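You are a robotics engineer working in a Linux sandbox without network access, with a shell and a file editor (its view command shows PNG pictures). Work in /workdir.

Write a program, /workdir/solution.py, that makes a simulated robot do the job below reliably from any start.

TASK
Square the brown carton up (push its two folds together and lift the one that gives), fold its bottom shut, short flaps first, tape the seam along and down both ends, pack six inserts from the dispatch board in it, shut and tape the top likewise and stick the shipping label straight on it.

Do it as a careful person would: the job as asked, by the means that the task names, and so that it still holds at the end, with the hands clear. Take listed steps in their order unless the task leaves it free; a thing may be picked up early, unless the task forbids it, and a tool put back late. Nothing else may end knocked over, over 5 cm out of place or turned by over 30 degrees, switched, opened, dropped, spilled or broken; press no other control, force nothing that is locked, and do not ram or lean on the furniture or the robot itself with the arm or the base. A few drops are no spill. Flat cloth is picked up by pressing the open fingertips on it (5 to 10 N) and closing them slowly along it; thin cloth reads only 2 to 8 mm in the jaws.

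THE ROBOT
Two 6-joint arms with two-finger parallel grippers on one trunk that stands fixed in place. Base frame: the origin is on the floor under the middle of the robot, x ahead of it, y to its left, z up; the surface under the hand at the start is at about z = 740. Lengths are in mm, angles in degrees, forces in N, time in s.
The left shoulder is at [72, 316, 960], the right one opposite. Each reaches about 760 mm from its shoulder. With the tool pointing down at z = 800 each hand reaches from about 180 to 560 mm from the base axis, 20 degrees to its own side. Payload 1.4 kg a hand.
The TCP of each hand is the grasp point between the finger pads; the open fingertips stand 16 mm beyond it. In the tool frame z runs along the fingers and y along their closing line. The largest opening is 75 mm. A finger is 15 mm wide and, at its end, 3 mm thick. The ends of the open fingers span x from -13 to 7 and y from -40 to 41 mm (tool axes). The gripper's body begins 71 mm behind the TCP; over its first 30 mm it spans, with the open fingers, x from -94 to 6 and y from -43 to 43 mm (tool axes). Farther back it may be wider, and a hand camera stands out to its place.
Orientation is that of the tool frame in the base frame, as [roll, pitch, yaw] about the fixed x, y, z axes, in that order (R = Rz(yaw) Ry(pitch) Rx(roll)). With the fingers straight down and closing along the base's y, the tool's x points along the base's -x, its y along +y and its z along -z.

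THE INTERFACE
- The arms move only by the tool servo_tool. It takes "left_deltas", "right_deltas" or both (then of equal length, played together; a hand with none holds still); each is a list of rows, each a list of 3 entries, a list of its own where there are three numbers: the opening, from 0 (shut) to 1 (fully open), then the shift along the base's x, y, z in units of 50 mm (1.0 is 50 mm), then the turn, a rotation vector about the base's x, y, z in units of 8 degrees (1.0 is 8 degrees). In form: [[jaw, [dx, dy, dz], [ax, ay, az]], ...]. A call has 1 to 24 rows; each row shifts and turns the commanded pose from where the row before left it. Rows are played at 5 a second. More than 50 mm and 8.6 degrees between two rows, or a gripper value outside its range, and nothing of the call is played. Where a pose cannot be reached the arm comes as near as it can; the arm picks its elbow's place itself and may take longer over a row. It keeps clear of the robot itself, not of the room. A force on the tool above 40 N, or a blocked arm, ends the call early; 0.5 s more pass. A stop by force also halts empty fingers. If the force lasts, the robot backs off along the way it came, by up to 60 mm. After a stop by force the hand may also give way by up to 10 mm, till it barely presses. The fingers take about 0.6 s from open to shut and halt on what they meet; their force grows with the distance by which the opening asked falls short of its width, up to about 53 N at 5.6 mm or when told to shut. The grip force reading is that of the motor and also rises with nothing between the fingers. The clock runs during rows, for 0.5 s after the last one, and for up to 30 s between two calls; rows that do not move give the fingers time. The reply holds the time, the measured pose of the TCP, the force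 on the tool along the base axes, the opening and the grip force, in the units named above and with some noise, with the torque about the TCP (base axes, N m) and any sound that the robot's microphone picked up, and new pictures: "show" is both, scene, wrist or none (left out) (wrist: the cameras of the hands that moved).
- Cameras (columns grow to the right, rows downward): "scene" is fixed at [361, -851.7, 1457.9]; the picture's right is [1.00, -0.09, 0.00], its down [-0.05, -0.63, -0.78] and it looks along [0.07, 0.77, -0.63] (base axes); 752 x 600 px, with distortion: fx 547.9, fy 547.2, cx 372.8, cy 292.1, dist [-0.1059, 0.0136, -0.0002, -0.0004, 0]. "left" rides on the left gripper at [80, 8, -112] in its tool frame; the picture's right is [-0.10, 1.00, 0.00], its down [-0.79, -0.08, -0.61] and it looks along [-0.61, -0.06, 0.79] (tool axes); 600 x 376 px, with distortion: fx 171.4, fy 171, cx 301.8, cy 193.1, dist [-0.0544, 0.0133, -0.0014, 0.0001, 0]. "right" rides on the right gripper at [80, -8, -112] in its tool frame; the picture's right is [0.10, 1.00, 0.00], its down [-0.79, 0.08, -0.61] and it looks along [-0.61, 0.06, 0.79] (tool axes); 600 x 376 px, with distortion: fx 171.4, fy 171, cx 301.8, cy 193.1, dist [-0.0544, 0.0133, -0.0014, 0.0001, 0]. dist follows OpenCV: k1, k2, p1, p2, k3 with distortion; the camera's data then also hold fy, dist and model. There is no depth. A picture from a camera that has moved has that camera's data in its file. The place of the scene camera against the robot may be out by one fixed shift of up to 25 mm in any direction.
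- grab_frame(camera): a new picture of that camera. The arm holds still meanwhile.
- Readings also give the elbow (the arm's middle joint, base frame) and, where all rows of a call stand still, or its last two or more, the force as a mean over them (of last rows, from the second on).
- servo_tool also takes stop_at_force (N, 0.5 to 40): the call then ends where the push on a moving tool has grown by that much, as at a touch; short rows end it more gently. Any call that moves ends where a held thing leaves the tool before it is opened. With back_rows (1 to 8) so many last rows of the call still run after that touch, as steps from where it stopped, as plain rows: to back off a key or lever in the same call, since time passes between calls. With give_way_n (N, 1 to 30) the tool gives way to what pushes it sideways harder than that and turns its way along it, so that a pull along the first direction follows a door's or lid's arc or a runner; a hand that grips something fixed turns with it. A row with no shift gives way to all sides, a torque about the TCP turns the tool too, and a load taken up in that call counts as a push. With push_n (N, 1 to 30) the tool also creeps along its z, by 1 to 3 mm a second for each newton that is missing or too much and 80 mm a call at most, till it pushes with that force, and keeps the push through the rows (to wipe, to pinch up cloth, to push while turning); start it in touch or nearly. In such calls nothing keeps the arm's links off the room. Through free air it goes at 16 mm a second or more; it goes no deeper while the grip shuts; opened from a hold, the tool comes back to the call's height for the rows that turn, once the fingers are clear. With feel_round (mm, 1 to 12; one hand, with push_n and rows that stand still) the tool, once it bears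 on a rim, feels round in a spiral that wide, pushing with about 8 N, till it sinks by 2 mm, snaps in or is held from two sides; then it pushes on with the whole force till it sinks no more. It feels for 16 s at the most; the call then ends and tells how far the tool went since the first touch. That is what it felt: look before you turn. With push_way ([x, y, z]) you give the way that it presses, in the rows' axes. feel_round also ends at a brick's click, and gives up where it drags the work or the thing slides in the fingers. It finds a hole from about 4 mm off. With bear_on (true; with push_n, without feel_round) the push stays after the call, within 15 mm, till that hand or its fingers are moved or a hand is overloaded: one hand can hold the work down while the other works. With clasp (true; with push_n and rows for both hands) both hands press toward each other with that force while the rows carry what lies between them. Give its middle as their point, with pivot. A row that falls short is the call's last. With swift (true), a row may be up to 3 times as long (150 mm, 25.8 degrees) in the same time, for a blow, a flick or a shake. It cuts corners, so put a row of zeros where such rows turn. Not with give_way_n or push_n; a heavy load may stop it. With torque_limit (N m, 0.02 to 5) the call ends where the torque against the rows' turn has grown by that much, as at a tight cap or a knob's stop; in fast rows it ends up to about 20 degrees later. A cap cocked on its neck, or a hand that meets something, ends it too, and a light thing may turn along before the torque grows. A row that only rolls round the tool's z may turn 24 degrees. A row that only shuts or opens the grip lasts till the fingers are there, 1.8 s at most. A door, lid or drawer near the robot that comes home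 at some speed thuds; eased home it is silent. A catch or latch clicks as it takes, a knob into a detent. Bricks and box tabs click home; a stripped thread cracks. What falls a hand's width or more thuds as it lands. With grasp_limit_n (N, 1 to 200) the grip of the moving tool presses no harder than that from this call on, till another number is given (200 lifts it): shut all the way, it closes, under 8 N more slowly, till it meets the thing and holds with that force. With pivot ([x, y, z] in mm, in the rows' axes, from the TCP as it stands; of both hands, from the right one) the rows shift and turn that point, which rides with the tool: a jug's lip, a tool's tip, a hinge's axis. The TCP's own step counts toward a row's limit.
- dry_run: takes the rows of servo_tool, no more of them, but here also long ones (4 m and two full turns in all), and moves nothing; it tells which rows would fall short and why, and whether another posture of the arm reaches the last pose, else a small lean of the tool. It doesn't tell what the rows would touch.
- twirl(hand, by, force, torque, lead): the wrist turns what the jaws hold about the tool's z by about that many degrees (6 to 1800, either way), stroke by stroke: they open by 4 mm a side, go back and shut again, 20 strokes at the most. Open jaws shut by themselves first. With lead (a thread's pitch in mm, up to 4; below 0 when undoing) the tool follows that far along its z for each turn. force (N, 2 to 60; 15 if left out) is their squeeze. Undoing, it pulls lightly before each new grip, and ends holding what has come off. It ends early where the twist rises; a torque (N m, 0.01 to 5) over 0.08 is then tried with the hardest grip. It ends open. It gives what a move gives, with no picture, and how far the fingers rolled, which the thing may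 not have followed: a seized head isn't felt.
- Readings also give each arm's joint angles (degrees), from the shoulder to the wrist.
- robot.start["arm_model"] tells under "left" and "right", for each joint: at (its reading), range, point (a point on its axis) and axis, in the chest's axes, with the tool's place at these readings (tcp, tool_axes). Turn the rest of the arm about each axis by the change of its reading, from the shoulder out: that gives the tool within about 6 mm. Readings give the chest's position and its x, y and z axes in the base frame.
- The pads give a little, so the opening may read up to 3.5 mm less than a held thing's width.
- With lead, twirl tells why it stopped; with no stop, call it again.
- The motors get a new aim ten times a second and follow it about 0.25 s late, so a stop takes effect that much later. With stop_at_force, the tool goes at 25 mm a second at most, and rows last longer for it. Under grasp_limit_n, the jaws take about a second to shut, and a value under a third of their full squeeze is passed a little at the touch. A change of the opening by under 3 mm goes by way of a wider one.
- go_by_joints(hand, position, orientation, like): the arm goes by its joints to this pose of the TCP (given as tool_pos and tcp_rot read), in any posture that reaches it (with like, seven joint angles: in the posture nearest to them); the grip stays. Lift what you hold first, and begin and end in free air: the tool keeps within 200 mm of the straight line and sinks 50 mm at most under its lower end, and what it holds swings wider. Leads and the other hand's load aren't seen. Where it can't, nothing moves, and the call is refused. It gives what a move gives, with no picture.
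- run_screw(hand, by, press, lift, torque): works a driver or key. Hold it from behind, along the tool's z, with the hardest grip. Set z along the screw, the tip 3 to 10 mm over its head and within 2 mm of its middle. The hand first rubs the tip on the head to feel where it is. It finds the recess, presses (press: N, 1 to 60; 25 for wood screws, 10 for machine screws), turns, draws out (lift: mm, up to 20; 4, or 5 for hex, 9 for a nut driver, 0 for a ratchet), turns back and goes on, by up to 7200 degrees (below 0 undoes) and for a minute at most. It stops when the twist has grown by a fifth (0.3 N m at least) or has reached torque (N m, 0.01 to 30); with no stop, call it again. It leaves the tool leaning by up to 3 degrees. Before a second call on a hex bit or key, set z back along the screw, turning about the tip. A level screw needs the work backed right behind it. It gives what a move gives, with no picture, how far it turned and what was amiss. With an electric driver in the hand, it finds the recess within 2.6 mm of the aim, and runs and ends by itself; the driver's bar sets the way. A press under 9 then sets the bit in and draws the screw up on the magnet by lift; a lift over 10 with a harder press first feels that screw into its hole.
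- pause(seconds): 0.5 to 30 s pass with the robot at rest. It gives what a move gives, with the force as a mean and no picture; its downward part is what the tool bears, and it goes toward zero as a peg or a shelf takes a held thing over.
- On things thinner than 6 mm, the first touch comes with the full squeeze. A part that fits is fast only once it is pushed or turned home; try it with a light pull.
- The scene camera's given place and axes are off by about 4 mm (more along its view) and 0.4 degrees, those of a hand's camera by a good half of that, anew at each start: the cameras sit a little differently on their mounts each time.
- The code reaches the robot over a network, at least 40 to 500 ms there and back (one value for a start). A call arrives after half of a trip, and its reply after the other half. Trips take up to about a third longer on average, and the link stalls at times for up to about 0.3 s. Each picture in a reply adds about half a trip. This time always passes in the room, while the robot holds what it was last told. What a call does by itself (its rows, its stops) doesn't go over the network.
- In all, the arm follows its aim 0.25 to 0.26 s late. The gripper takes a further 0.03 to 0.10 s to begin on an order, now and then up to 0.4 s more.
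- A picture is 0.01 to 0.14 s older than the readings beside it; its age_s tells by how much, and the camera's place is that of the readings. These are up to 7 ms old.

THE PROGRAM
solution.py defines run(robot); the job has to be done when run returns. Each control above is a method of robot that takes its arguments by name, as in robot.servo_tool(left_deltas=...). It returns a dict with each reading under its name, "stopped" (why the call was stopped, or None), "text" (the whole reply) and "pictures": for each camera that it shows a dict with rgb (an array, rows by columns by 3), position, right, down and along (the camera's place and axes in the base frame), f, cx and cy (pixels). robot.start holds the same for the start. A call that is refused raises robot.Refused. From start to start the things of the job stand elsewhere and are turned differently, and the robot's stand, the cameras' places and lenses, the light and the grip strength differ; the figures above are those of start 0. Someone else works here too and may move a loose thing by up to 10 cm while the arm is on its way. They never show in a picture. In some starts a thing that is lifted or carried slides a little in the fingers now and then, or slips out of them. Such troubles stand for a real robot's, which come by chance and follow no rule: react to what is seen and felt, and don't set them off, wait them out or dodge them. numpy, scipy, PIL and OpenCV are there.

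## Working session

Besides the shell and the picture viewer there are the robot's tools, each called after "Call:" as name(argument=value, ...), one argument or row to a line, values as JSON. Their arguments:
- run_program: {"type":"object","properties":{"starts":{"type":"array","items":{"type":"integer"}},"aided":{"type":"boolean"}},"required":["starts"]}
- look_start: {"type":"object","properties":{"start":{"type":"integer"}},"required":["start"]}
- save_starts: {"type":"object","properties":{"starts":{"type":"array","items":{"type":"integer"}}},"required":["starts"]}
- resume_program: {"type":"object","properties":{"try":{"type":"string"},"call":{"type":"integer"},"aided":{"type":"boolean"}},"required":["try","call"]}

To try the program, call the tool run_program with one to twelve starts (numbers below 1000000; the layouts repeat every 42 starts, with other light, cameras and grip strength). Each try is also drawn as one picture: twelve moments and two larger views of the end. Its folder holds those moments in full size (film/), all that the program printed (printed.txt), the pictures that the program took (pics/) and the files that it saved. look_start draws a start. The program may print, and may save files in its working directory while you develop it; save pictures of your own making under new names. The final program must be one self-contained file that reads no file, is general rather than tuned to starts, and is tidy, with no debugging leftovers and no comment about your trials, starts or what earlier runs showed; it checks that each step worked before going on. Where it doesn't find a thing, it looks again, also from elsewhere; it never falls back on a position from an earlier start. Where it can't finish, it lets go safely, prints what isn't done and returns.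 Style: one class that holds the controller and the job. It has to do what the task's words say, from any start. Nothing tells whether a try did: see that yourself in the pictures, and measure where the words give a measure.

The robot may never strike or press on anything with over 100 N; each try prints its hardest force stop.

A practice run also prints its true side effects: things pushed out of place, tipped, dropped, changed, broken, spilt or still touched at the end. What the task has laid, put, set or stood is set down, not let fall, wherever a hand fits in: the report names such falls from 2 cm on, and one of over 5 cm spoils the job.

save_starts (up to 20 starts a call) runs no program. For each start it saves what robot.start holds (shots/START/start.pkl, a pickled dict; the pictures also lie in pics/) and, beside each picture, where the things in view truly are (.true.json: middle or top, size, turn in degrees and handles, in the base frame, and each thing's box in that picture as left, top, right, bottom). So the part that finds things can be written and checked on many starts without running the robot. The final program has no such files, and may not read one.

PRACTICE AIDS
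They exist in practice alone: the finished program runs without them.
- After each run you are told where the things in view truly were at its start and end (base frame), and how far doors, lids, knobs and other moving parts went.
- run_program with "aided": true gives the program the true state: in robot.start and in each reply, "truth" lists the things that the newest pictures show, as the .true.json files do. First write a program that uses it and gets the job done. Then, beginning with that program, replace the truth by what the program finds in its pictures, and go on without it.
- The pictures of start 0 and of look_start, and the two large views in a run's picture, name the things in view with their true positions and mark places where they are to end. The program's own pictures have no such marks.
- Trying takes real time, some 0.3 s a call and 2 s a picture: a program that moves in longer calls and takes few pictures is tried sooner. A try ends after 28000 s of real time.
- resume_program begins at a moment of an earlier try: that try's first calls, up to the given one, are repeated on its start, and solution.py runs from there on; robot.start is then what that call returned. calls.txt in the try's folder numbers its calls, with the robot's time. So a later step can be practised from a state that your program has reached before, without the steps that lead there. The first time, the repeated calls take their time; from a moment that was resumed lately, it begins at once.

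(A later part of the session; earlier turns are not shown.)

```bash
cd /workdir; sed -n 961,1450p /tmp/tidy.py
```

```text
                return self.picture(hand)
        raise RuntimeError(f"the {NAME[hand]} hand finds no place to look from")

    def others(self, name):
        return [part for other, parts in self.things.items() if other not in (name, "table") for part in parts]

    def search(self, name, posture, guess, spread, views):
        """Fits a thing all round a guess, but not where things that look the same lie."""
        shape, hiding = self.shape(name, posture), self.others(name)
        twins = [(*put(frame, (0, y, 0)), 36) for other, ((frame, _), *_) in self.things.items()
                 if name in INSERTS and other in INSERTS and other != name for y in (-16, 16)]
        masked = [self.masked(view, twins) for view in views]
        reach, turned = 120 + 25 * self.failures, 90 if name in INSERTS else min(35 + 30 * self.failures, 90)
        wide = np.r_[reach, reach, turned, np.minimum(spread[3:], 1)]
        values, found = self.fit(shape, views, self.fit(shape, masked, guess, wide, hiding)[0], spread, hiding)
        return values, found, posture

    def find_fallen(self, name):
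        """Finds an insert that has slipped out of the hand, on whichever side it has landed."""
        guesses = self.known[name] + list(itertools.product((-90, 90), (-90, 90), (0,)))
        for attempt in range(6):
            target = np.r_[(self.known[name] if attempt < 2 else guesses[attempt - 2])[:2], BOARD_TOP]
            views = [self.face(LEFT if target[1] > -100 else RIGHT, target, 320, True) for _ in range(2)]
            values, found, size = max((self.search(name, size, guess, np.array([15, 15, 6]), views)
                                       for size in INSERT_SIZES for guess in guesses), key=lambda fit: fit[1])
            if found > SURE * (1.1 - 0.04 * attempt):
                self.size[name], self.fallen = size, None
                return self.note(name, values)
        raise RuntimeError(f"the {name} has slipped and is not to be seen")

    def look(self, name, spread, hands=HANDS, views=()):
        """Finds a thing near where it is expected; else all round there, in other postures and from other places."""
        guess, spread, views = self.known[name], np.array(spread, float), list(views)
        target, rivals = balance(self.things[name]), self.rivals if name == "carton" else []
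        for attempt in range(3):
            if attempt or not views:
                views += [self.face(hand, target, 350 if name == "carton" else 260, attempt) for hand in hands]
            fits = [(*self.fit(self.shape(name), views, guess, spread, self.others(name)), None)]
            near = (abs(fits[0][0] - guess) < 0.6 * spread)[:3].all()
            for number, (posture, values) in enumerate([(None, guess), *rivals]):
                if max(fit[1] for fit in fits) > SURE * (0.8 if number == 1 else 0.9 if near else 1):
                    break
                fits.append(self.search(name, posture, values, spread, views))
            values, found, posture = max(fits, key=lambda fit: fit[1])
            if found > SURE * (0.85 - 0.07 * attempt):
                self.posture = posture or self.posture
                rivals.clear()
                self.note(name, values)
                return values
        raise RuntimeError(f"the {name} is not to be seen")

    # ---------------------------------------------------------------- squaring up

    def look_at_carton(self, skew=5, flaps=(3, 3, 3, 3), place=30):
        spring = 0 if self.posture == "lying" else max(abs(self.known["carton"][3] - 90) - 2, 0)
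        return self.look("carton", np.r_[place, place, place / 3, skew + spring, flaps, np.zeros(4)])

    def expect(self, place=None, skew=None, flaps=None):
        """Notes what a step should have made of the carton."""
        values = self.known["carton"].copy()
        for where, new in ((slice(0, 3), place), (3, skew), (slice(4, 8), flaps)):
            if new is not None:
                values[where] = new
        self.note("carton", values)

    def gap(self, places, length, width):
        """Distance from the other things of a rectangle on the table, for rows of x, y and yaw."""
        rim = outline(np.array([length / 2, width / 2, 1]))[0]
        rim = rim[rim[:, 2] > 0][::2] * [1, 1, 0]
        points = put(level(places)[..., None, :, :], np.vstack([rim + 745 * Z, rim + 780 * Z]))
        return np.min([box_distance(points, part).min(-1) for name, parts in self.things.items()
                       if name not in ("table", "table edge", "robot", "carton") for part in parts], 0)

    def on_table(self, places):
        """How far places lie beyond the table's near edge."""
        return put(inverse(level(self.known["table edge"])), np.asarray(places) * [1, 1, 0])[..., 0]

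    def slide(self, place):
        """Slides the flat carton with two fingertips pressed on it."""
        path, ways = level(np.linspace(self.known["carton"][:3], place, 7)), {}
        for hand in HANDS:
            def way(along, lean, pitch):
                return placed(sideways(hand, lean, pitch), HEEL, put(
                    path[np.r_[0, 0:7, 6]], stack(hand * along, 0, TABLE + 12 + np.r_[45, np.zeros(7), 45])))
            ways[hand] = way(*self.choose("slide the carton", lambda *o: self.rating(
                hand, way(*o), 0, ignore=("table", "carton")), (115, 80), (25, 40, 10), (85, 70, 55, 40, 28)))
        self.approach(ways)
        self.move({h: ways[h][1] for h in HANDS}, step=12)
        self.track({h: ways[h][np.r_[1:8, 7, 7]] for h in HANDS}, dict.fromkeys(HANDS, level(np.zeros((9, 3)))),
                   -4 * Z, 7, free=(1, 1, 0))
        self.move({h: ways[h][7:] for h in HANDS})
        self.expect(place)

    def shove(self):
        """Brings the flat carton to where its folds are easy to get at. Tells whether it had to."""
        start = self.known["carton"][:3]
        places = start + self.random.uniform(-1, 1, (900, 3)) ** 3 * [110, 90, 25]
        places[:450, 2] += 90 - start[2]
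        places[0] = start
        gaps = self.gap(places, 414, 274)
        worth = (np.minimum(gaps + 10, self.gap(places, 414, 70)).clip(None, 22) / 22
                 - abs(places[:, 2] - 90) / 50 - abs(places[:, 1] + 40) / 700
                 - np.maximum(abs(places[:, 0] - 420) - 30, 0) / 200
                 - np.maximum(125 - self.on_table(places), 0) / 40)
        for i in np.argsort(-worth):
            if worth[i] < worth[0] + 0.25:
                return False
            path = np.linspace(start, places[i], 7)
            if self.gap(path, 414, 274).min() > min(gaps[0] - 1, 4):
                break
        self.slide(path[-1])
        return True

    def floor_frame(self):
        """The frame on the floor under the middle of the wall that the lying carton rests on."""
        return level(self.known["carton"]) @ shift(85 * cos(self.known["carton"][3]))

    @staticmethod
    def fingers_at(hand, floor, along, across, height, lean, pitch, jaw=0):
        """Fingers that lean out along the lying carton, the outer one's end at this place."""
        tool = floor @ turn(X, pitch) @ aligned(stack(-hand * sin(lean), 0, -cos(lean)), Y)
        return placed(tool, TIP + stack(0, 37.5 * hand * jaw, 0),
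                      put(floor, stack(along, across, height + 10 * abs(sin(pitch)))))

    def lift_fold(self, attempt):
        """Pushes the folds together, lifts the right one until the walls are past square, and lets it back.

        The left fingertip bears on the table, so that it does not run away with the carton if the right one slips.
        """
        floor, flat = self.floor_frame(), self.known["carton"][3] < 12
        rest = FLAT if flat else self.known["carton"][3]
        inward, slide, pitches = floor[:3, 0], 105 * (rest < 20), (0, -10, -20, -30, -40, 10)
        skews = np.maximum(rest, [0, 0, 0, 8 + 3 * (attempt % 2), 16, 28, 40, 52, 65, 78, 90, 103, 116])

        def stop(out, across, lean, pitch):
            step = np.arange(7)
            return self.fingers_at(LEFT, floor, 123 + out * (step < 2) - slide * (step > 3) + 40 * (step > 5), across,
                                   TABLE + np.array([70, 1, 0, 10, 10, 2, 40]), np.where(step < 5, lean, 55), pitch)

        def lift(out, across, lean, pitch):
            step = np.arange(len(skews))
            return self.fingers_at(RIGHT, floor, -123 - 170 * cos(skews) - out * (step < 2), across,
                                   TABLE - np.interp(skews, (28, 90), (6, 14)) + 170 * sin(skews) + 70 * (step == 0),
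                                   lean + (15 - lean) * np.interp(skews, (16, 52), (0, 1)), pitch)

        clear = {"jaw": 0, "ignore": ("table", "carton")}
        left = stop(*self.choose("stop the fold", lambda *o: self.rating(LEFT, stop(*o), **clear),
                                 (14, 9, 5), (0, 15, -15, 30, -30), (26, 18), pitches, least=-0.6))
        right = lift(*self.choose("lift the fold", lambda *o: self.rating(RIGHT, lift(*o), **clear),
                                  (14, 9, 5), (0, 15, -15, 30, -30), (-15, -8, 0), pitches, least=-0.6))
        joints = solve(RIGHT, right[3])
        lag = twist(right[3], forward(RIGHT, joints + lean_for(RIGHT, joints, TIP, inward)))
        most = min(21 + min(attempt, 3), 132 / np.linalg.norm(lag[0]), 28 / np.linalg.norm(lag[1])) - self.failures
        push = np.interp(skews, (12, 16, 28, 52, 78), (most, 14, 7, 5, 3.5))[:, None]
        stay = -np.minimum(push, 7 + push / 4) * inward - (1 + push / 2) * Z
        push = push * inward + np.interp(skews, (52, 90), (0.6, -3))[:, None] * Z

        def press(held, steps):
            self.move({LEFT: left[[held] * len(steps)], RIGHT: right[steps]}, {LEFT: stay[steps], RIGHT: push[steps]}, step=8)

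        def span():
            return np.linalg.norm(put(self.tool(LEFT), TIP) - put(self.tool(RIGHT), TIP))

        self.approach({LEFT: left, RIGHT: right})
        self.move({LEFT: left[1], RIGHT: right[1]}, step=12)
        self.move({LEFT: left[[2, 2]], RIGHT: right[[2, 2]]},
                  {h: np.outer((0, -6 * h), inward) - np.outer((1, 1.5), Z) for h in HANDS}, step=4)
        wide = span()
        self.move({LEFT: left[2], RIGHT: right[3]}, {LEFT: -7 * Z - 6 * inward, RIGHT: 0.6 * Z + 6 * inward}, step=8)
        self.rivals = [("lying", np.r_[put(floor, (-85 * cos(skew), 0, 0))[:2], self.known["carton"][2], skew, np.zeros(8)])
                       for skew in (28, 55, 15, 42, 70)]
        if not flat or wide - span() < 16:
            press(2, [3, 3, 3, 4, 5, 6])
        if flat and not (11 < wide - span() < 48 and self.tool(RIGHT)[2, 3] > TABLE + 75):
            self.move({LEFT: left[[2, 2, 1, 0]], RIGHT: right[[4, 2, 1, 0]]},
                      {h: np.outer((3, 2, 0, 0), -h * inward) for h in HANDS}, step=12)
            return
        press(2, [7, 8, 9, 10])
        self.move({LEFT: left[3]}, {LEFT: -3.5 * inward}, step=10, rest=False)
        right = eased(RIGHT, pose(place=-slide * inward) @ right)
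        self.move({LEFT: left[4], RIGHT: right[10]}, {LEFT: -4 * inward, RIGHT: 2.5 * inward - Z}, step=10)
        press(5, [10, 11, 12])
        self.move({RIGHT: [*right[10:6:-1], eased(RIGHT, pose(place=30 * (Z - inward)) @ right[7])],
                   LEFT: left[[5, 5, 5, 5, 6]]}, {h: np.outer((2, 1, 0, 0, 0), -h * inward) for h in HANDS}, step=14)
        self.expect(np.r_[put(floor, (85 * cos(125) - slide * 0.75, 0, 0))[:2], self.known["carton"][2]], 55)

    def overbend(self):
        """Takes the upper right edge between the open fingers and leans the carton far over to the left.

        The left hand stops the lower edge until the pressure from above keeps it from sliding.
        """
        floor, rest = self.floor_frame(), self.known["carton"][3]
        inward, pitches = floor[:3, 0], (0, -10, -20, -30, -40, 10)
        skews = np.r_[rest, rest, np.linspace(rest, 110, 5), 124, 138, 124, 110, 96, 96]
        out, up = np.array([[28, 28] + 10 * [0] + [25], [55, 5] + 9 * [0] + [5, 55]])
        push = (np.outer([0, 0, 1.5, 3, 3, 3, 1.5, 1, 1, 0.5, 0, 0, 0], inward)
                - np.outer([0, 0, 0, 1, 2, 4, 8, 8, 9, 6, 3, 0, 0], Z))

        def stop(lean, across, pitch):
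            return self.fingers_at(LEFT, floor, 123 + np.array([25, 20, 0, 30, 75]), across,
                                   TABLE + np.array([50, 4, 1, 25, 90]), lean - np.array([0, 0, 0, 0, 15]), pitch)

        def astride(across, pitch):
            along = -123 - out - 170 * cos(skews) - 25 * np.tan(np.radians(np.maximum(skews, 60) - 90))
            return self.fingers_at(RIGHT, floor, along, across, TABLE - 21 + up + 170 * sin(skews), 30, pitch, 0.66)

        left = stop(*self.choose("stop the edge", lambda *o: self.rating(LEFT, stop(*o), 0, ignore=("table", "carton")),
                                 (55, 48, 40), (0, 15, -15, 30, -30), pitches))
        right = astride(*self.choose("bend the carton", lambda *o: self.rating(RIGHT, astride(*o), 0.66, ignore=("carton",)),
                                     (0, 15, -15, 30), pitches))
        self.approach({LEFT: left, RIGHT: right}, {RIGHT: 0.66})
        self.move({LEFT: left[1:3], RIGHT: right[1:3]}, {LEFT: np.outer((0, -1), Z), RIGHT: push[1:3]}, step=10)
        self.move({LEFT: left[[2] * 4], RIGHT: right[3:7]}, {LEFT: -2 * Z - 3 * inward, RIGHT: push[3:7]}, step=8)
        self.move({LEFT: left[2:]}, step=20)
        self.move({RIGHT: right[7:9]}, {RIGHT: push[7:9]}, step=8)
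        self.call("pause", seconds=4)
        self.move({RIGHT: right[9:]}, {RIGHT: push[9:]}, step=14)
        self.expect(np.r_[floor[:2, 3], self.known["carton"][2]], 88)

    def square_up(self):
        shoves = lifts = 0
        for _ in range(12):
            self.look_at_carton(skew=35 if self.known["carton"][3] > 12 else 7 * bool(self.rivals), flaps=np.zeros(4), place=45)
            skew = self.known["carton"][3]
            if skew > 84:
                return
            if skew > 40:
                self.overbend()
            elif skew < 12 and shoves < 2 and self.shove():
                shoves += 1
            else:
                self.lift_fold(lifts)
                shoves, lifts = 1, lifts + 1
        raise RuntimeError("the carton does not stay square")

    # ---------------------------------------------------------------- moving the carton, folding its flaps

    def free_place(self, x, y, yaw, room=25):
        """The place nearest to this one where the standing carton is on the table and clear of the other things."""
        shifts = self.random.uniform(-1, 1, (600, 3)) ** 3 * [130, 130, 0]
        places = shifts + [x, y, yaw]
        lack = (np.maximum(room - self.gap(places, 250, 180), 0)
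                + np.maximum(97 + 20 * abs(cos(yaw)) - self.on_table(places), 0))
        return places[np.argmin(np.linalg.norm(shifts, axis=1) + 5 * lack)]

    def tumble(self, posture, place, flaps):
        """Clasps the carton between two fingertips and sets it down at the place in this posture.

        Held on the near side of its balance point it swings over as it is lifted; held above, it stays as it is.
        The hands turn with it and drag it past plumb by friction, so they turn back before it is set down.
        """
        square, half, firm = (90, 122, 6.5) if self.posture == "lying" else (180, 87, 5)
        before, after, over = self.known["carton"], np.r_[place, 90, flaps], posture != self.posture
        hold = (0, 0, 30) if not over else (-60, 0, 2) if posture == "on end" else (-33, 0, -1)
        start = pose(place=balance(self.things["carton"])) @ turn(Z, before[2] - square) @ shift(*hold)
        end = pose(place=balance(carton_parts(after, posture))) @ turn(Z, after[2] - square)
        corners = put(inverse(start), np.vstack([put(frame, sizes * list(itertools.product((-1, 1), repeat=3)))
                                                 for frame, sizes in self.things["carton"]]))
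        share = np.array([0, 0, 0, 0, 0.2, 0.4, 0.6, 0.8, 1, 1, 1, 1])
        clear = np.array([0, 0, 0, 35, 35, 35, 35, 35, 35, 15, -8, 0]) * (1 if over else 0.1)
        out, back = half + np.r_[30, np.zeros(10), 35], 3 * firm * over * (np.arange(12) > 8)
        path = blend(start, end, share) @ shift(-0.6 * share * np.maximum(clear, 0))
        path[:, 2, 3] = TABLE + clear - rotate(turn(Y, 90 * over * share)[:, None], corners)[..., 2].min(1)
        ways, choices = {}, (((55, 62, 45, 35), (42, 30, 54, 18), (60, 45)) if over else
                             ((45, 55, 35, 25, 15), (70, 85, 55, 40), (0,)))
        for hand in HANDS:
            def way(lean, pitch, sweep, roll):
                return placed(path @ sideways(hand, lean, pitch + sweep * share - back) @ turn(Z, hand * roll),
                              TIP + np.multiply.outer(cos(roll), HEEL - TIP), put(path, np.outer(hand * out, Y)))

            def rating(lean, pitch, sweep, roll):
                slippery = (0.5 * (lean < 50) + 0.25 * (roll % 90 > 0))[:, 0] * (self.posture == "lying")
                return self.touching(hand, way(lean, pitch, sweep, roll), 0, 1) - slippery

            ways[hand] = way(*self.choose("clasp the carton", rating, *choices, (0, 30, -30, -60, 60, -90), least=-0.4))
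        self.approach(ways)
        self.rivals = [(self.posture, before), (posture, after)]
        if posture == "on end":
            self.rivals.insert(0, ("upright", after + 80 * np.eye(12)[0]))
        squeeze = np.array([0] + 9 * [firm] + [0])[:, None] * path[1:, :3, 1]
        for rows, step in ((slice(0, 2), 6), (slice(2, 8), 12), (slice(8, 11), 9)):
            self.move({h: ways[h][1:][rows] for h in HANDS},
                      {h: (0.7 * Z * (clear[1:, None] > 0) - h * squeeze)[rows] for h in HANDS}, step=step)
        self.posture = posture
        self.note("carton", after)

    def at_flap(self, flap, angles, reach, tool, point=HEEL, off=0, along=0):
        """Poses of the shut fingers on a flap's outer face, so far from its crease; and the flap's axes.

        The tool's turn is given as if the flap's crease ran along x.
        """
        values = self.known["carton"] + np.multiply.outer(angles - self.known["carton"][4 + flap], np.eye(12)[4 + flap])
        frame = carton_parts(values, self.posture)[4 + flap][0]
        tool = turn(Z, self.known["carton"][2] - (90 if flap % 2 else 180)) @ tool
        return placed(tool, point, put(frame, stack(along, 2 + off, reach - FLAP / 2))), frame

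    def fold_short_flaps(self, furthest):
        """Presses both short flaps in at once, far enough for them to stay down."""
        flap = {LEFT: 1, RIGHT: 3}

        def way(hand, pitch, off=0):
            angles = np.r_[np.linspace(min(self.known["carton"][4 + flap[hand]], 50), furthest, 11), furthest]
            lean = np.interp(angles, (0, 40, 90, 120, 140, 160), (50, 42, 38, 33, 24, 11))
            return self.at_flap(flap[hand], angles, 66, sideways(hand, lean, pitch),
                                HEEL + np.outer(np.interp(angles, (60, 120), (0, 1)), TOE - HEEL), off)

        pitch = {h: self.choose("fold a short flap", lambda p: self.rating(h, way(h, p)[0], 0, ignore=("carton",)),
                                (88, 78, 68, 58, 98))[0] for h in HANDS}
        self.approach({h: way(h, pitch[h], 30)[0] for h in HANDS})
        self.move({h: way(h, pitch[h])[0][0] for h in HANDS}, step=12, rest=False)
        self.track(*({h: way(h, pitch[h])[i] for h in HANDS} for i in (0, 1)), -2 * Y, 9)
        self.move({h: way(h, pitch[h])[0][[9, 8, 7, 6, 4, 2, 1]] for h in HANDS}, step=15)
        self.expect(flaps=self.known["carton"][4:8] * [1, 0, 1, 0] + [0, 85, 0, 85])

    def drag(self, place, flaps=None):
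        """Pinches a standing long flap and slides the carton round by it. Leaves the flap leaning out, clear of the short ones."""
        places = level(np.linspace(self.known["carton"][:3], place, 7))
        path = places[np.r_[0, 0:7, 6, 6]] @ inverse(places[0])
        bent = shift(z=-FLAP / 2) @ turn(X, -12 * (np.arange(10) > 7)) @ shift(z=FLAP + np.r_[35, -20, 7 * [-17], 35])

        def way(flap, along, tilt, about):
            frames = np.array([frame for frame, _ in self.things["carton"][4:8]])
            return path @ frames[flap.astype(int)] @ bent @ shift(along) @ turn(Y, 180 + tilt) @ turn(Z, about)

        flaps = flaps or [flap for flap in (0, 2) if self.known["carton"][4 + flap] < self.known["carton"][6 - flap] + 20]
        found = {h: self.best(lambda *o: self.touching(h, way(*o), 0.7, 1),
                              flaps, (0, 35, -35, 70, -70), (0, 20, -20, 38, -38, 50, -50), (0, 180))
                 for h in HANDS if not self.load[h]}
        hand = max(found, key=lambda h: found[h][0])
        poses = way(*found[hand][1])
        self.approach({hand: poses}, {hand: 0.7})
        self.move({hand: poses[1]}, step=15)
        self.grip(hand, 0)
        if self.opening(hand) < 1:
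            self.grip(hand, 0.7)
            return self.move({hand: poses[0]})
        if not np.allclose(places[0], places[-1]):
            self.track({hand: poses[np.r_[2:8, 7]]}, {hand: places}, 0 * Z, 5, free=(1, 1, 0))
        self.move({hand: poses[7:9]}, step=12)
        self.grip(hand, 0.7)
        self.move({hand: poses[9]})
        self.expect(place)
        if place[2] > 225:
            values = self.known["carton"]
            self.note("carton", np.r_[values[:4] - [0, 0, 180, 0], np.roll(values[4:].reshape(2, 4), 2, 1).ravel()])

    def fold_long_flap(self, hand):
        """Folds the long flap on a hand's side down once, so that it leans inward. The other hand steadies the carton."""
        flap, hands = 1 + hand, HANDS if hand == LEFT else (RIGHT,)
        along = self.hold_flap() if hand == RIGHT else 0
        angles = np.linspace(min(self.known["carton"][4 + flap], 30), 99, 9)

        def way(h, pitch, lean, off=0):
            if h == hand:
                return self.at_flap(flap, angles, 64, sideways(h, lean - angles / 13, pitch), off=off, along=along)
            return self.at_flap(0, 0 * angles, -18, sideways(h, lean, pitch), off=off)

        grip = {h: self.choose("fold a long flap", lambda *o: self.rating(h, way(h, *o)[0], 0, ignore=("carton",)),
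                               (58, 45, 70, 32, 82), (55, 45, 35)) for h in hands}
        self.approach({h: way(h, *grip[h], 25)[0][:1] for h in hands})
        self.move({h: way(h, *grip[h])[0][0] for h in hands}, step=10, rest=False)
        self.track(*({h: way(h, *grip[h])[i] for h in hands} for i in (0, 1)), -1.5 * Y, 7)
        self.move({h: way(h, *grip[h], 22)[0][[7, 5, 2]] for h in hands}, step=18)
        if hand == RIGHT:
            self.let_flap_go()
        self.expect(flaps=np.where(np.arange(4) == flap, 45, self.known["carton"][4:8]))

    def fold_over_short_flaps(self):
        """The right hand lies across both short flaps, which would jam a long one. The left turns the far one in by its corner."""
        values, near = self.known["carton"], self.things["carton"][4]
        carton, angles = carton_frame(values, self.posture), np.r_[values[6], np.linspace(values[6], 54, 6), 67, 80, 60]
        flaps, half = carton_parts(values + np.outer(angles - values[6], np.eye(12)[6]), self.posture)[6]

        def pinch(tilt, along, about):
            return (flaps @ shift(-along, 0, FLAP / 2 - 18) @ turn(Y, 180 - tilt) @ turn(Z, about)
                    @ shift(z=np.r_[-50, np.zeros(8), -55]))

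        def bridge(across, yaw, roll):
            tool = carton @ turn(Z, yaw) @ aligned((cos(48), 0, -sin(48)), Z) @ turn(Z, roll)
            return eased(RIGHT, placed(tool, HEEL, put(carton, stack([25, 55, 55], across, [155, 85, 39]))))

        def rating(hand, ways, *parts):
            return np.minimum(self.rating(hand, ways, 0.1, ignore=("carton",)),
                              self.room(hand, solve(hand, ways), 0, parts=parts).min(-1) / 20 + 0.5)

        left = pinch(*self.choose("turn a long flap", lambda *o: rating(LEFT, pinch(*o), near),
                                  (60, 70, 50, 78), (98, 88), (180, 0)))
        right = bridge(*self.choose("hold the short flaps", lambda *o: rating(RIGHT, bridge(*o), near, *zip(flaps[3:7], 4 * [half])),
                                    (45, 55, 35, 25), (8, 16, 0, -8), (0, 10, -10, 20, -20)))
        self.approach({LEFT: left, RIGHT: right}, {LEFT: 0.6})
        self.move({LEFT: left[1]}, step=15)
        self.grip(LEFT, 0)
        if self.opening(LEFT) > 1:
            self.move({LEFT: left[[1, 1]], RIGHT: right[1:]}, {h: np.outer((0, -3), Z) for h in HANDS}, step=12)
            self.move({LEFT: left[2:7]}, {LEFT: -3 * Z}, step=14)
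            self.move({RIGHT: right[1::-1]}, step=15)
            self.move({LEFT: left[7:9]}, {LEFT: -2 * Z}, step=14)
            self.call("pause", seconds=3)
            self.expect(flaps=(values[4], 86, 45, 86))
            left = left[:7:-1]
        self.grip(LEFT, 0.3)
        self.move({LEFT: left[0]}, step=15)

    def stands_at(self, place, within):
        miss = self.known["carton"][:3] - place
        return max(abs(miss[0]), abs(miss[1]) / 1.5, 3 * abs(wrap(miss[2], 180))) < within

    def bring(self, place, within):
        """Moves the carton until it is seen at the place. Clasped, it turns less than the hands do."""
        for attempt in range(5):
            if self.stands_at(place, within + 4 * max(attempt - 1, 0)):
                return
            values = self.known["carton"]
            goal = np.r_[place[:2], values[2] - wrap(values[2] - place[2] - 20, 180) - 20]
            if self.posture == "on end" or values[[4, 6]].min() > 30:
                self.tumble(self.posture, goal + [0, 0, bool(attempt) * np.clip(0.6 * (goal[2] - values[2]), -10, 10)], values[4:])
                self.expect(goal)
                self.look_at_carton(flaps=np.where(values[4:8] < 85, 6, 0), place=45)
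            else:
                self.drag(goal)
                self.look_at_carton(flaps=np.full(4, 10))
        raise RuntimeError("the carton does not come to its place")

    def fold_shut(self):
        """Folds the short flaps in, and the long ones over them at the place for taping."""
        self.look_at_carton(flaps=np.full(4, 45))
        for attempt in range(4):
            if self.known["carton"][[5, 7]].min() > 65 - 4 * attempt:
                break
            self.bring(self.free_place(425, -22, 90), 25)
            for flap in (0, 2):
                if self.known["carton"][4 + flap] > (-2 if attempt or self.failures else 4):
                    self.drag(self.known["carton"][:3], [flap])
                    self.look_at_carton(flaps=np.full(4, 10))
            self.fold_short_flaps(160 if self.posture == "on flaps" else 138)
            self.look_at_carton(flaps=(5, 45, 5, 45))
        else:
            raise RuntimeError("the short flaps do not stay down")
        for attempt in range(6):
            right, left = self.known["carton"][[4, 6]] > 30
            if not (right or left) and (attempt or self.posture == "upright"):
                self.bring(self.free_place(435, -25, 90), 22)
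                self.fold_over_short_flaps()
            else:
                self.bring(self.taping_place(), 16)
                if right and left:
                    return
                self.fold_long_flap(RIGHT if left else LEFT)
            self.look_at_carton(flaps=(45, 14, 45, 14))
        raise RuntimeError("the long flaps do not stay folded")

    # ---------------------------------------------------------------- picking up and putting down

    def pick(self, hand, name, height, grasp, jaw, widths, retreat=(0, 0, 70)):
        """Takes a thing by a grasp in its own frame, after a last look from close by. Tells whether it has it."""
        before = self.known[name]
        above = eased(hand, level(before, height) @ shift(*retreat) @ grasp)
        self.approach({hand: np.array([above, level(before, height) @ grasp])}, {hand: jaw})
        values = self.look(name, (15, 15, 6), (hand,), [self.picture(hand)])
        if np.linalg.norm(values[:2] - before[:2]) > 12 or not self.jaw[hand]:
            return False
        tool = level(values, height) @ grasp
        self.move({hand: [blend(above, tool, 0.5), tool]}, step=12)
        self.settle(hand, within=2)
        self.grip(hand, 0)
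        if widths[0] < self.opening(hand) < widths[1]:
            del self.things[name]
            self.taken[hand] = name
            return True
        self.grip(hand, jaw)
        self.move({hand: above})
        return False

    def carry(self, hand, frame, weight, centre, balls, point):
        """Notes what the hand holds: its frame in the tool's, and its weight, balls and working point."""
        self.held[hand], self.point[hand] = frame, put(frame, point)
        self.load[hand] = weight, put(frame, centre), np.column_stack([put(frame, balls[:, :3]), balls[:, 3]])

    def release(self, hand, jaw):
        """Lets the held thing sink onto what is under it, and opens the hand."""
        self.load[hand], self.point[hand] = None, TIP
        self.move({hand: self.wanted(hand)})
        self.grip(hand, jaw)

    def lose(self, hand):
        """Notes a thing that has slipped out of the hand as lying under it."""
        name, frame = self.taken[hand], self.tool(hand) @ self.held[hand]
        self.load[hand], self.point[hand] = None, TIP
        self.note(name, np.r_[frame[:2, 3], heading(frame[:3, 0])])
        if name in INSERTS and (abs(put(inverse(level(self.known["carton"])), frame[:3, 3])[:2]) < (120, 85)).all():
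```

```bash
cd /workdir; sed -n 1451,1945p /tmp/tidy.py
```

```text
            del self.things[name]
            self.packed.append(name)
        elif name in INSERTS:
            self.fallen = name

    @staticmethod
    def gun_grasp(tilt, about):
        return shift(-58, -18.5, -1) @ turn(Y, 180 - tilt) @ turn(Z, about)

    def take_gun(self, about, *places):
        """Grips the gun's handle so that it can be laid at these places: with about 180 the camera faces its roll."""
        for _ in range(4):
            frames = level(np.array([self.known["gun"], *places]), GUN_HEIGHT)
            grasp = self.gun_grasp(*self.choose("take the tape gun", lambda *o: self.rating(
                RIGHT, frames @ self.gun_grasp(*o), 0.7, 2, ("gun", "table", "taping board")),
                (10, 3, 17) if about else (20, 10, 30, 0), (about,)))
            if self.pick(RIGHT, "gun", GUN_HEIGHT, grasp, 0.7, (16, 26)):
                self.carry(RIGHT, inverse(grasp), GUN_WEIGHT, GUN_BALANCE, GUN_BALLS, ROLLER)
                if about:
                    self.check_gun((12, 8, 0))
                return self.move({RIGHT: [self.wanted(RIGHT), shift(z=100) @ self.wanted(RIGHT)]}, step=15)
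        raise RuntimeError("the tape gun cannot be taken")

    def check_gun(self, spread=(14, 2, 20)):
        """Sees how far the gun has slid along the tool's x and z, and turned about its y."""
        view = self.picture(RIGHT)
        grip = view["pose"] @ inverse(self.mount[RIGHT])

        def slid(values):
            return shift(values[..., 0], 0, values[..., 1]) @ turn(Y, values[..., 2]) @ self.held[RIGHT]

        def rings(values):
            return [(grip @ slid(values) @ shift(36, 8, 24), np.array([radius, radius, 0.1])) for radius in (55, 38)]

        values, found = self.fit(rings, [view], np.zeros(3), spread)
        if found > 0.3:
            self.carry(RIGHT, slid(values), GUN_WEIGHT, GUN_BALANCE, GUN_BALLS, ROLLER)

    def lay_gun(self, place):
        tool = level(place, GUN_HEIGHT) @ inverse(self.held[RIGHT])
        self.approach({RIGHT: np.array([shift(z=75) @ tool, tool])})
        if self.point[RIGHT][0] > 0:
            self.check_gun()
            tool = level(place, GUN_HEIGHT) @ inverse(self.held[RIGHT])
        self.move({RIGHT: [shift(z=25) @ tool, shift(z=7) @ tool]}, step=8)
        self.release(RIGHT, 0.7)
        self.move({RIGHT: shift(z=75) @ tool})
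        self.note("gun", place)

    def gun_rest(self):
        """Where the gun can lie across its board, clear of label and carton, for the hand to take it from either side."""
        board, yaws = self.known["taping board"], np.array([0, -15, 15, -30])
        along = np.interp(board[1], (-365, -315), (28, 75))
        rests = level(board, GUN_HEIGHT) @ shift(along, -88) @ turn(Z, yaws) @ shift(-36, -8)
        worth = np.min([self.rating(RIGHT, rests[:, None] @ self.gun_grasp(*grasp), 0.7, 2,
                                    ("gun", "table", "taping board", "carton")) for grasp in ((20, 0), (10, 180))], 0)
        best = np.argmax(worth - abs(yaws) / 300)
        return np.r_[rests[best, :2, 3], board[2] + yaws[best]]

    def rest_gun(self):
        if self.load[RIGHT] and self.load[RIGHT][0]:
            self.lay_gun(self.gun_rest())

    def shift_gun(self, place):
        """Lays the gun at this place, unless it is there."""
        for _ in range(4):
            if (abs(wrap(self.known["gun"] - place)) < (20, 20, 12)).all():
                return
            self.take_gun(0, place)
            self.lay_gun(place)
            self.look("gun", (25, 25, 10), (RIGHT,))
        raise RuntimeError("the tape gun does not come to its place")

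    # ---------------------------------------------------------------- taping

    @staticmethod
    def gun_on(carton, along, up, slope, across=0):
        """Poses of the gun with its roller at these places of the carton and its handle rising by slope."""
        gun = carton @ aligned(Y, stack(-cos(slope), 0, -sin(slope)))
        return placed(gun, ROLLER, put(carton, stack(along, across, up)))

    def rolling(self, *arguments):
        return self.gun_on(*arguments) @ inverse(self.held[RIGHT])

    def taping_place(self):
        """Where the carton should stand for the gun to go round it, with some room for error."""
        along, up, slope = np.transpose([(-160, 75, 85), (-155, 10, 92), (-150, 55, 90), (-50, 110, 66), (115, 75, 45),
                                         (150, 6, 39), (160, 110, 50)])
        aside = np.interp(self.known["taping board"][1], (-345, -305), (0, 25))

        def rating(x, y, yaw):
            y = y + 6 * (yaw - 155) + aside
            place = np.c_[x, y, yaw]
            guns = self.gun_on(carton_frame(stack(x + 12 * np.sign(-along), y, yaw, 90), self.posture), along, up, slope)
            balls = put(guns[..., None, :, :], GUN_BALLS[:, :3])
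            room = np.min([box_distance(balls, self.things[name][0]) - GUN_BALLS[:, 3] + spare
                           for name, spare in (("robot", 25), ("leaflet", 0))], (0, 2, 3))
            return np.min([self.rating(RIGHT, guns @ self.gun_grasp(10, 180), 0.3, ignore=("carton", "gun")), room / 15,
                           self.gap(place, 250, 180) / 20, self.on_table(place) / 20 - 5], 0)

        x, y, yaw = self.best(rating, (430, 415, 445, 400, 460, 475, 490), (-30, -10, -60), (155, 145, 163))[1]
        return np.array([x, y + 6 * (yaw - 155) + aside, yaw])

    def hold_flap(self):
        """The left hand folds the left long flap down and bears on it, to keep the carton in place. Tells how far along."""
        for _ in range(3):
            values = np.tile(self.known["carton"], (4, 1))
            values[:, 6] = np.interp(range(4), (1, 3), (min(values[0, 6], 90), 90))
            carton, flap = carton_frame(values[0], self.posture), carton_parts(values, self.posture)[6][0]
            gun = solve(RIGHT, self.gun_on(carton, np.linspace(-110, 110, 9), ON_TOP, np.linspace(76, 46, 9))
                        @ (inverse(self.held[RIGHT]) if self.load[RIGHT] else self.gun_grasp(10, 180)))

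            def way(along, slope, about):
                tool = carton @ turn(Z, about) @ aligned(stack(0, cos(slope), -sin(slope)), Z)
                return placed(tool, HEEL, put(flap, stack(-along, 2, -7)) + np.outer((45, 0, 0, 0), Z))

            hold = self.choose("hold the flap", lambda *o: np.minimum(
                self.rating(LEFT, way(*o), 0, ignore=("carton",)),
                self.apart(RIGHT, gun, solve(LEFT, way(*o))[:, 3:]).min(-1) / 11),
                (35, 10, 60, -15), (46, 42, 50), (12, 0, 25, -12))
            poses = way(*hold)
            self.approach({LEFT: poses})
            self.look("carton", (12, 12, 4, 3, 12, 3, 12, 3, 0, 0, 0, 0), (LEFT,), [self.picture(LEFT)])
            if np.linalg.norm(self.known["carton"][:2] - values[0, :2]) < 8 and np.allclose(self.wanted(LEFT), poses[0], atol=1):
                self.move({LEFT: poses[1:]}, {LEFT: np.outer((0, -7, -16), Z)}, step=8)
                self.expect(flaps=np.maximum(self.known["carton"][4:8], (0, 88, 90, 88)))
                return hold[0]
        raise RuntimeError("the carton is not where the hand would hold it")

    def let_flap_go(self):
        self.move({LEFT: [self.wanted(LEFT), shift(z=60) @ self.wanted(LEFT)]})
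        self.expect(flaps=np.where(np.arange(4) == 2, max(self.known["carton"][4], 52), self.known["carton"][4:8]))

    def roll(self, carton, press, *places):
        """Rolls the roller along these places, pressing with this force in the carton's axes. Counts the tape's rips."""
        poses, rips = self.rolling(carton, *places), self.rips
        self.move({RIGHT: poses[0]}, step=8, rest=False)
        self.track({RIGHT: poses}, {RIGHT: np.broadcast_to(carton, poses.shape)}, press, 7, free=press == 0)
        self.move({RIGHT: poses[-1]}, rest=False)
        return self.rips - rips

    def lead(self, carton, *places):
        """Leads the roller through the air."""
        self.move({RIGHT: eased(RIGHT, self.rolling(carton, *np.array(places, float).T), self.point[RIGHT])}, step=15)

    def hover(self, carton, *places):
        """Leads the roller through the air to where it will be set on."""
        self.lead(carton, *places)
        self.settle(RIGHT, within=3.5)
        self.check_gun()

    def seam(self, aside=0):
        """Looks at the held carton, which may slide under the roller. Gives its frame, and where its seam is taped.

        The tape's edges would pass for the seam, so they are masked while the carton is found.
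        The tape is redder than the card. Where glare pales it, it still hides the seam's dark line.
        """
        view, before = self.picture(LEFT), self.known["carton"]
        band = put(carton_frame(before, self.posture), stack(np.arange(-80, 81, 16), 0, 53)) if before[4] > 85 else []
        values, found = self.fit(self.shape("carton"), [self.masked(view, [(*point, 27) for point in band])], before,
                                 np.r_[30, 30, 8, 2, 25 * (before[4] < 85), np.zeros(7)], self.others("carton"))
        if found < 0.55 * SURE:
            raise RuntimeError("the carton has gone from its place")
        self.note("carton", values)
        carton = carton_frame(values, self.posture)
        points = put(carton, stack(np.arange(-108, 109, 8)[:, None], np.r_[-12:13, 45:61], 53))
        colours = np.log(self.sample(view["rgb"], self.pixels(view, points)) + 8.0)
        redness, contrast = colours[..., 0] - colours[..., 1], np.ptp(colours[:, :25, 0], axis=1)
        red = (np.median(redness[:, :25], 1) > np.median(redness[:, 25:]) + 0.045) & (contrast < 1)
        return carton @ shift(0, aside), red | (red.mean() > 0.5) & (contrast < 0.2)

    def tack(self):
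        """Folds the right long flap down with the roller and fixes both flaps with a short piece of tape."""
        for aside in ASIDES:
            carton, taped = self.seam(aside)
            if taped.sum() > 3:
                return self.expect(flaps=np.full(4, 90))
            angles = np.linspace(min(self.known["carton"][4], 70), 90, 4)
            across, up = 88 - 77 * sin(angles) + 14 * cos(angles) - aside * cos(angles), 51 + 77 * cos(angles) + 14 * sin(angles)
            self.travel(RIGHT, self.rolling(carton, -55, up[0] + 25, 66, across[0] + 10))
            self.hover(carton, (-50, up[0] + 8, 70, across[0]))
            self.move({RIGHT: self.rolling(carton, -50, up, 70, across)}, {RIGHT: np.outer((0, -1, -3, -5), Z)},
                      step=8, rest=False)
            if self.roll(carton, -10 * Z, np.linspace(-50, 30, 5), ON_TOP, 70, np.array([3, 0, 0, 0, 0])) > 2:
                self.expect(flaps=(84, 90, 90, 90))
            self.lead(carton, (40, ON_TOP + 25, 70), (-100, ON_TOP + 25, 75), (-160, ON_TOP + 10, 85))
        raise RuntimeError("the long flaps cannot be tacked down")

    def strip(self, aside, rips):
        """Lays what is missing of a strip up the far wall, along the seam and down the near wall.

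        Adds to the rips heard at the two walls. Tells whether the seam is taped all along.
        """
        carton, taped = self.seam(aside)
        self.travel(RIGHT, eased(RIGHT, self.rolling(carton, -160, ON_TOP + 10, 85), self.point[RIGHT]))
        if rips[0] < 2:
            self.hover(carton, (-155, 8, 92), (-ON_WALL - 10, 8, 92))
            rips[0] += self.roll(carton, 6 * X, -ON_WALL, np.array([8, 8, 18, 28, 38]), 92)
            self.lead(carton, (-ON_WALL - 10, 55, 90), (-135, ON_TOP + 12, 82))
            carton = self.seam(aside)[0]
        if not taped.all():
            along = np.r_[-109, np.linspace(-109, 110, 9)]
            self.hover(carton, (-130, ON_TOP + 12, 82), (along[0], ON_TOP + 8, 76))
            self.roll(carton, -9 * Z, along, ON_TOP, 61 - along * 15 / 110)
        self.lead(carton, (115, ON_TOP + 12, 45), (ON_WALL + 15, ON_TOP + 5, 42))
        if rips[1] < 2:
            carton, up = self.seam(aside - 8)[0], np.array([37, 37, 26, 15, 4, 4, 16, 28, 40])
            self.hover(carton, (ON_WALL + 10, ON_TOP, 42), (ON_WALL + 10, up[0], 40))
            rips[1] += self.roll(carton, -6 * X, ON_WALL, up, 38 + up / 18)
            self.lead(carton, (ON_WALL + 15, up[-1], 42))
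        self.lead(carton, (ON_WALL + 25, 90, 48))
        return self.seam()[1].all()

    def tape(self):
        """Tacks the long flaps down and tapes the seam and both ends, going over what is missing again."""
        if self.failures:
            self.look("carton", np.r_[30, 30, 10, 3, 45, 3, 45, 3, np.zeros(4)], HANDS[:1 if self.load[RIGHT] else 2])
            place = self.taping_place()
            if not self.stands_at(place, 30):
                self.rest_gun()
                self.bring(place, 22)
        if not self.load[RIGHT]:
            self.shift_gun(self.gun_rest())
            self.take_gun(180)
        self.hold_flap()
        self.tack()
        rips = np.zeros(2)
        for attempt, aside in enumerate(ASIDES):
            if self.strip(aside, rips) and rips.min() >= 2 - (attempt > 1):
                self.let_flap_go()
                self.park(LEFT)
                return self.rest_gun()
        raise RuntimeError("the tape does not stick all along the seam")

    # ---------------------------------------------------------------- turning over and packing

    def stand_up(self):
        for _ in range(4):
            self.look_at_carton(skew=20)
            if self.posture != "lying":
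                return
            self.tumble("on flaps", self.free_place(420, -40, 90), np.zeros(8))
        raise RuntimeError("the carton does not stand")

    def turn_over(self):
        """Two quarter turns bring the carton from its open flaps onto its taped bottom."""
        for _ in range(5):
            self.look_at_carton(flaps=np.full(4, 8))
            place = self.free_place(430, -20, 180)
            if self.posture == "on flaps":
                self.tumble("on end", place, np.r_[np.zeros(4), np.full(4, 90)])
            elif self.posture == "on end":
                self.bring(place, 60)
                self.tumble("upright", self.free_place(400, 10, 180), self.known["carton"][4:])
            else:
                return
        raise RuntimeError("the carton does not turn over")

    def insert_grasp(self, name, end, lean, offset):
        _, length, height = self.size[name]
        return turn(Z, 90 + end) @ shift(offset * (length > 40), 0, height - 8) @ turn(Y, 180 - lean)

    def lowering(self, name, along, across, end, lean, offset, roll):
        """Poses of the hand that lead an insert down between the standing flaps to a place on the floor."""
        height, inset = np.array([[200, 160, 125, 90, 55, 22, 5], [30, 30, 26, 20, 12, 0, 0]])
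        place = shift(along - inset * np.sign(along), across * np.where(height > 80, 0.6, 1), height - 46)
        return eased(LEFT, carton_frame(self.known["carton"], self.posture) @ place @ turn(X, roll * np.sign(across))
                     @ turn(Z, 90 - end) @ self.insert_grasp(name, end, lean, offset))

    def take_insert(self, along, across):
        """Takes the farthest of the inserts that are handy for this place on the carton's floor."""
        def rating(name):
            def rate(end, lean, offset, roll):
                taking = eased(LEFT, shift(z=np.array([40, 0])) @ level(self.known[name], self.footing(name))
                               @ self.insert_grasp(name, end, lean, offset), np.zeros(3))
                return np.minimum(
                    self.rating(LEFT, self.lowering(name, along, across, end, lean, offset, roll), 0.64, 2, ("table",)),
                    self.rating(LEFT, taking, 0.9, 2, (name, "table", "dispatch board")) + 0.1)
            return self.best(rate, (0, 180), *(((30, 37, 23), (-12, 0)) if along else ((8, 0, 16, 25, 33), (12, 22, 0))), (6, 0))

        found = {name: rating(name) for name in INSERTS if name not in self.packed}
        name = max(found, key=lambda name: min(found[name][0], 0.4) + np.hypot(*self.known[name][:2] - (60, 300)) / 2000)
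        worth, self.insert_hold = found[name]
        if worth < -0.3 - 0.1 * self.failures:
            raise RuntimeError("there is no reach or room to pack an insert")
        frame, grasp = level(self.known[name], self.footing(name)), self.insert_grasp(name, *self.insert_hold[:3])
        width, length, height = self.size[name]
        self.fallen = name
        taken = self.pick(LEFT, name, frame[2, 3], inverse(frame) @ eased(LEFT, frame @ grasp, np.zeros(3)), 0.92,
                          (width - 6, width + 4))
        self.fallen = None
        if taken:
            balls = [(x * (width / 2 - 16), y * (length / 2 - 16), z, 21) for x in (-1, 1) for y in (-1, 1) for z in {17, height - 17}]
            self.carry(LEFT, inverse(grasp), INSERT_WEIGHT, height / 2 * Z, np.array(balls), np.zeros(3))
            self.move({LEFT: eased(LEFT, shift(z=70) @ self.wanted(LEFT))}, step=18)

    def lay_insert(self, along, across):
        """Sets the held insert down on the carton's floor, a little further along if something is in its way."""
        name = self.taken[LEFT]
        self.approach({LEFT: self.lowering(name, along, across, *self.insert_hold)})
        self.look("carton", (12, 12, 4, 2, 6, 6, 6, 6, 0, 0, 0, 0), (RIGHT,), [self.picture(LEFT)])
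        for tool in self.lowering(name, along, across, *self.insert_hold)[:5]:
            self.move({LEFT: tool}, step=16, rest=False)
            if self.error(LEFT)[2] < -24:
                raise RuntimeError("the insert catches on the carton's rim")
        for nudge in (0, 7, -7, 13, -13):
            poses = self.lowering(name, along + nudge, across, *self.insert_hold)
            self.move({LEFT: poses[4]}, step=16)
            self.settle(LEFT, within=2)
            self.move({LEFT: poses[5]}, step=8)
            if self.error(LEFT)[2] > -7:
                break
        self.move({LEFT: poses[6]}, step=8)
        self.release(LEFT, 0.78)
        self.packed.append(name)
        self.move({LEFT: poses[::-1]}, step=20)

    def pack(self):
        """Fills the end that is farther from the left hand, turns the carton, and fills the other end and the middle."""
        self.look_at_carton(flaps=np.full(4, 8))
        places = list(itertools.product((-85, -85, 0), (-32, 30)))
        for _ in range(22):
            count = len(self.packed)
            if count == len(places):
                return
            if self.fallen:
                self.find_fallen(self.fallen)
            elif self.load[LEFT]:
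                self.lay_insert(*places[count])
            elif count == 2 and self.known["carton"][2] > 135:
                self.drag(self.free_place(405, -5, 270))
                self.look_at_carton(flaps=np.full(4, 8))
            else:
                place = self.free_place(400, 10, 180) if count < 2 else self.free_place(405, -5, 90, 14)
                self.bring(place, 33 - 3 * self.failures)
                self.take_insert(*places[count])
        raise RuntimeError("the inserts cannot be taken")

    # ---------------------------------------------------------------- labelling

    @staticmethod
    def label_grasp(pitch, yaw, along, up):
        """Fingers that shut across the label, bend it down by pitch and point askew by yaw, with their end at this place."""
        return placed(turn(X, -pitch) @ turn(Z, yaw) @ aligned(Y, -X), TIP, stack(0, along, up))

    def label_place(self, side):
        return carton_frame(self.known["carton"], self.posture) @ shift(0, 40 * side, 53) @ turn(Z, -91)

    def whiteness(self, view):
        """How pale the label's place on the feeder is in a picture, from 0 to 1."""
        points = put(level(self.known["label"], LABEL_TOP), stack(np.arange(-30, 31, 5)[:, None], np.arange(-20, 51, 5), 0))
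        return np.percentile(self.sample(view["rgb"], self.pixels(view, points)).min(-1), 60) / 255

    def laying(self, yaw, side, first, last):
        """Poses of the hand that lays the label down, free end first, and then leaves it."""
        share = np.array([0, 0, 0.2, 0.4, 0.6, 0.8, 1, 1, 1])
        chord = first + 12 - (5 + first) * share
        back, up = np.array([[0, 0, 0, 0, 0, 0, 0, 35, 45], [35, 0, 0, 0, 0, 0, 0, 25, 70]])
        return self.label_place(side) @ self.label_grasp(
            first + (last - first) * share, yaw, 57 - 98 * cos(chord) - back, 98 * sin(chord) + up)

    def take_label(self):
        """Pinches the end of the label that stands out of the feeder and peels it off."""
        def taking(yaw, pitch):
            return level(self.known["label"], LABEL_TOP) @ self.label_grasp(
                pitch, yaw, -41 - np.array([45, 26, 0, 25, 35]), np.array([42, 18, 0, 18, 90]))

        self.look_at_carton(skew=2, flaps=np.zeros(4), place=15)
        self.bring(self.free_place(455, -30, 122), 36)
        for lift in (0, 4, -4, 0):
            yaw, pitch, *rest = self.choose("take and lay the label", lambda yaw, pitch, *o: np.minimum(
                self.rating(RIGHT, taking(yaw, pitch), 0.4, 4, ("label",)),
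                self.rating(RIGHT, self.laying(yaw, *o), 0.1, 8, ("label",))),
                (-42, -32, -52, -20), (38, 32, 45), (1, -1), (40, 32, 47), (45, 52, 38))
            before = taking(yaw, pitch)
            self.approach({RIGHT: before[:3]}, {RIGHT: 0.55})
            view = self.picture(RIGHT)
            self.look("label", (10, 10, 4), (RIGHT,), [view])
            poses, pale = shift(z=lift) @ taking(yaw, pitch), self.whiteness(view)
            if np.linalg.norm(twist(before[0], poses[0])[0][:2]) > 12 or not self.jaw[RIGHT]:
                continue
            self.move({RIGHT: poses[1]}, step=10)
            self.settle(RIGHT, within=1.5)
            self.move({RIGHT: poses[2]}, step=8)
            self.grip(RIGHT, 0)
            self.move({RIGHT: poses[3:]}, step=8)
            if self.whiteness(self.picture(RIGHT)) < 0.7 * pale:
                del self.things["label"]
                self.label_hold = yaw, *rest
                sheet = put(inverse(self.label_grasp(0, yaw, -41, 0)), [(x, y, -y / 5 - 8) for x in (-20, 20) for y in (0, 40)])
                self.load[RIGHT] = 0, TIP, np.column_stack([sheet, np.full(4, 25)])
                return
        raise RuntimeError("the label does not come off its feeder")

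    def stick_label(self):
        """Lays the label on a long flap. The left hand pins it while the right lets go, and presses it on all along."""
        def pressing(slope, about):
            place = self.label_place(self.label_hold[1])
            along = np.r_[20, np.repeat([20, 36, 51, 5, -10, -24, -38, -51], 3)]
            tool = place @ turn(Z, about) @ aligned(stack(0, -cos(slope), -sin(slope)), Y)
            return eased(LEFT, placed(tool, TOE, put(place, stack(0, along, np.r_[45, np.tile([12, 0, 12], 8)]))), TOE)

        if self.load[RIGHT]:
            self.approach({RIGHT: self.laying(*self.label_hold)})
            self.look("carton", np.r_[10, 10, 4, np.zeros(9)], (LEFT,), [self.picture(RIGHT)])
            self.move({RIGHT: self.laying(*self.label_hold)[:7]}, step=7)
            self.load[RIGHT] = 0, TIP, np.zeros((0, 4))
        left = pressing(*self.choose("press the label", lambda *o: np.minimum(
            self.rating(LEFT, pressing(*o), 0, 8, ("carton",)),
            self.apart(RIGHT, self.goal[RIGHT], solve(LEFT, pressing(*o))[:, :3]).min(-1) / 20),
            (75, 65, 85), (0, 20, -20, 40, -40)))
        self.travel(LEFT, left[0], 0)
        self.settle(LEFT)
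        for row in range(2, len(left), 3):
            self.move({LEFT: left[[row - 1, row, row]]}, {LEFT: np.outer((0, 0, -7), Z)}, step=12)
            if self.load[RIGHT]:
                self.load[RIGHT] = None
                self.grip(RIGHT, 0.2)
                self.move({RIGHT: self.laying(*self.label_hold)[7:]}, step=8)
                self.park(RIGHT)
            self.move({LEFT: left[row:row + 2]}, step=12, rest=False)
        self.move({LEFT: left[0]})

    def check_label(self):
        views = [self.face(hand, balance(self.things["carton"]), 330) for hand in HANDS]
        self.look("carton", np.r_[15, 15, 5, np.zeros(9)], views=views)
        carton, top = self.known["carton"], self.label_place(0)[2, 3]
        values, found = self.fit(block(114, 76, top, top + 1), views, carton[:3], (60, 60, 20))
        if found < SURE or abs(values[2] - carton[2]) > 8:
            raise RuntimeError("the label is not seen to lie straight on the carton")

    # ---------------------------------------------------------------- the job

    def find_things(self):
        views = self.tour()
        self.calibrate(views)
        self.survey(views)
        self.home = self.known["gun"]

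    def put_gun_back(self):
        self.rest_gun()
        if self.home is not None:
            self.shift_gun(self.home)

    def withdraw(self):
        """Takes the hands off the work. A hand keeps what it carries."""
        for hand in HANDS:
            with contextlib.suppress(RuntimeError, self.robot.Refused):
                tool = self.wanted(hand)
                if self.load[hand] and self.load[hand][0] and self.opening(hand) < 8:
                    self.lose(hand)
                if not self.load[hand] and self.opening(hand) < 8:
                    self.grip(hand, 0.4 if self.opening(hand) > 1 else 0.15)
                back = 0 if self.load[hand] else 25
                if tool[2, 3] < 1000:
                    self.move({hand: [tool, eased(hand, shift(z=50) @ tool @ shift(z=-back))]}, step=15)
        for hand in sorted(HANDS, key=lambda h: -self.tool(h)[2, 3]):
            with contextlib.suppress(RuntimeError, self.robot.Refused):
                self.park(hand)

    def manage(self, what, step):
        """Tries a step up to five times. Tells whether it worked."""
        self.keep_off(0)
        for self.failures in range(5):
            try:
                step()
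                return True
            except (RuntimeError, self.robot.Refused) as trouble:
                print(f"Trying to {what}: {trouble}.")
                self.withdraw()
        return False

    def steps(self):
        return [("find the things on the bench", self.find_things), ("square the carton up", self.square_up),
                ("stand it up", self.stand_up), ("fold its bottom shut", self.fold_shut), ("tape the bottom", self.tape),
                ("turn it over", self.turn_over), ("pack the inserts", self.pack), ("fold its top shut", self.fold_shut),
                ("tape the top", self.tape), ("put the tape gun back", self.put_gun_back),
                ("take the label", self.take_label), ("stick it on", self.stick_label), ("confirm the label", self.check_label)]

    def run(self):
        steps = self.steps()
        while steps and self.manage(*steps[0]):
            print("Done:", steps.pop(0)[0])
        if steps:
            print("Not done:", ", ".join(what for what, _ in steps))
            self.manage("put the tape gun back", self.put_gun_back)
        self.withdraw()


def run(robot):
    CartonJob(robot).run()
```

```bash
cd /workdir; python3 /tmp/walls.py 073 211 216 219 221 224 226 229 231 233 235 238 241; ls runs/073_start211/film
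```

```text
00_0s.png
01_40s.png
02_100s.png
03_168s.png
04_243s.png
05_379s.png
06_524s.png
07_803s.png
08_938s.png
09_1099s.png
10_1355s.png
11_1566s.png
```

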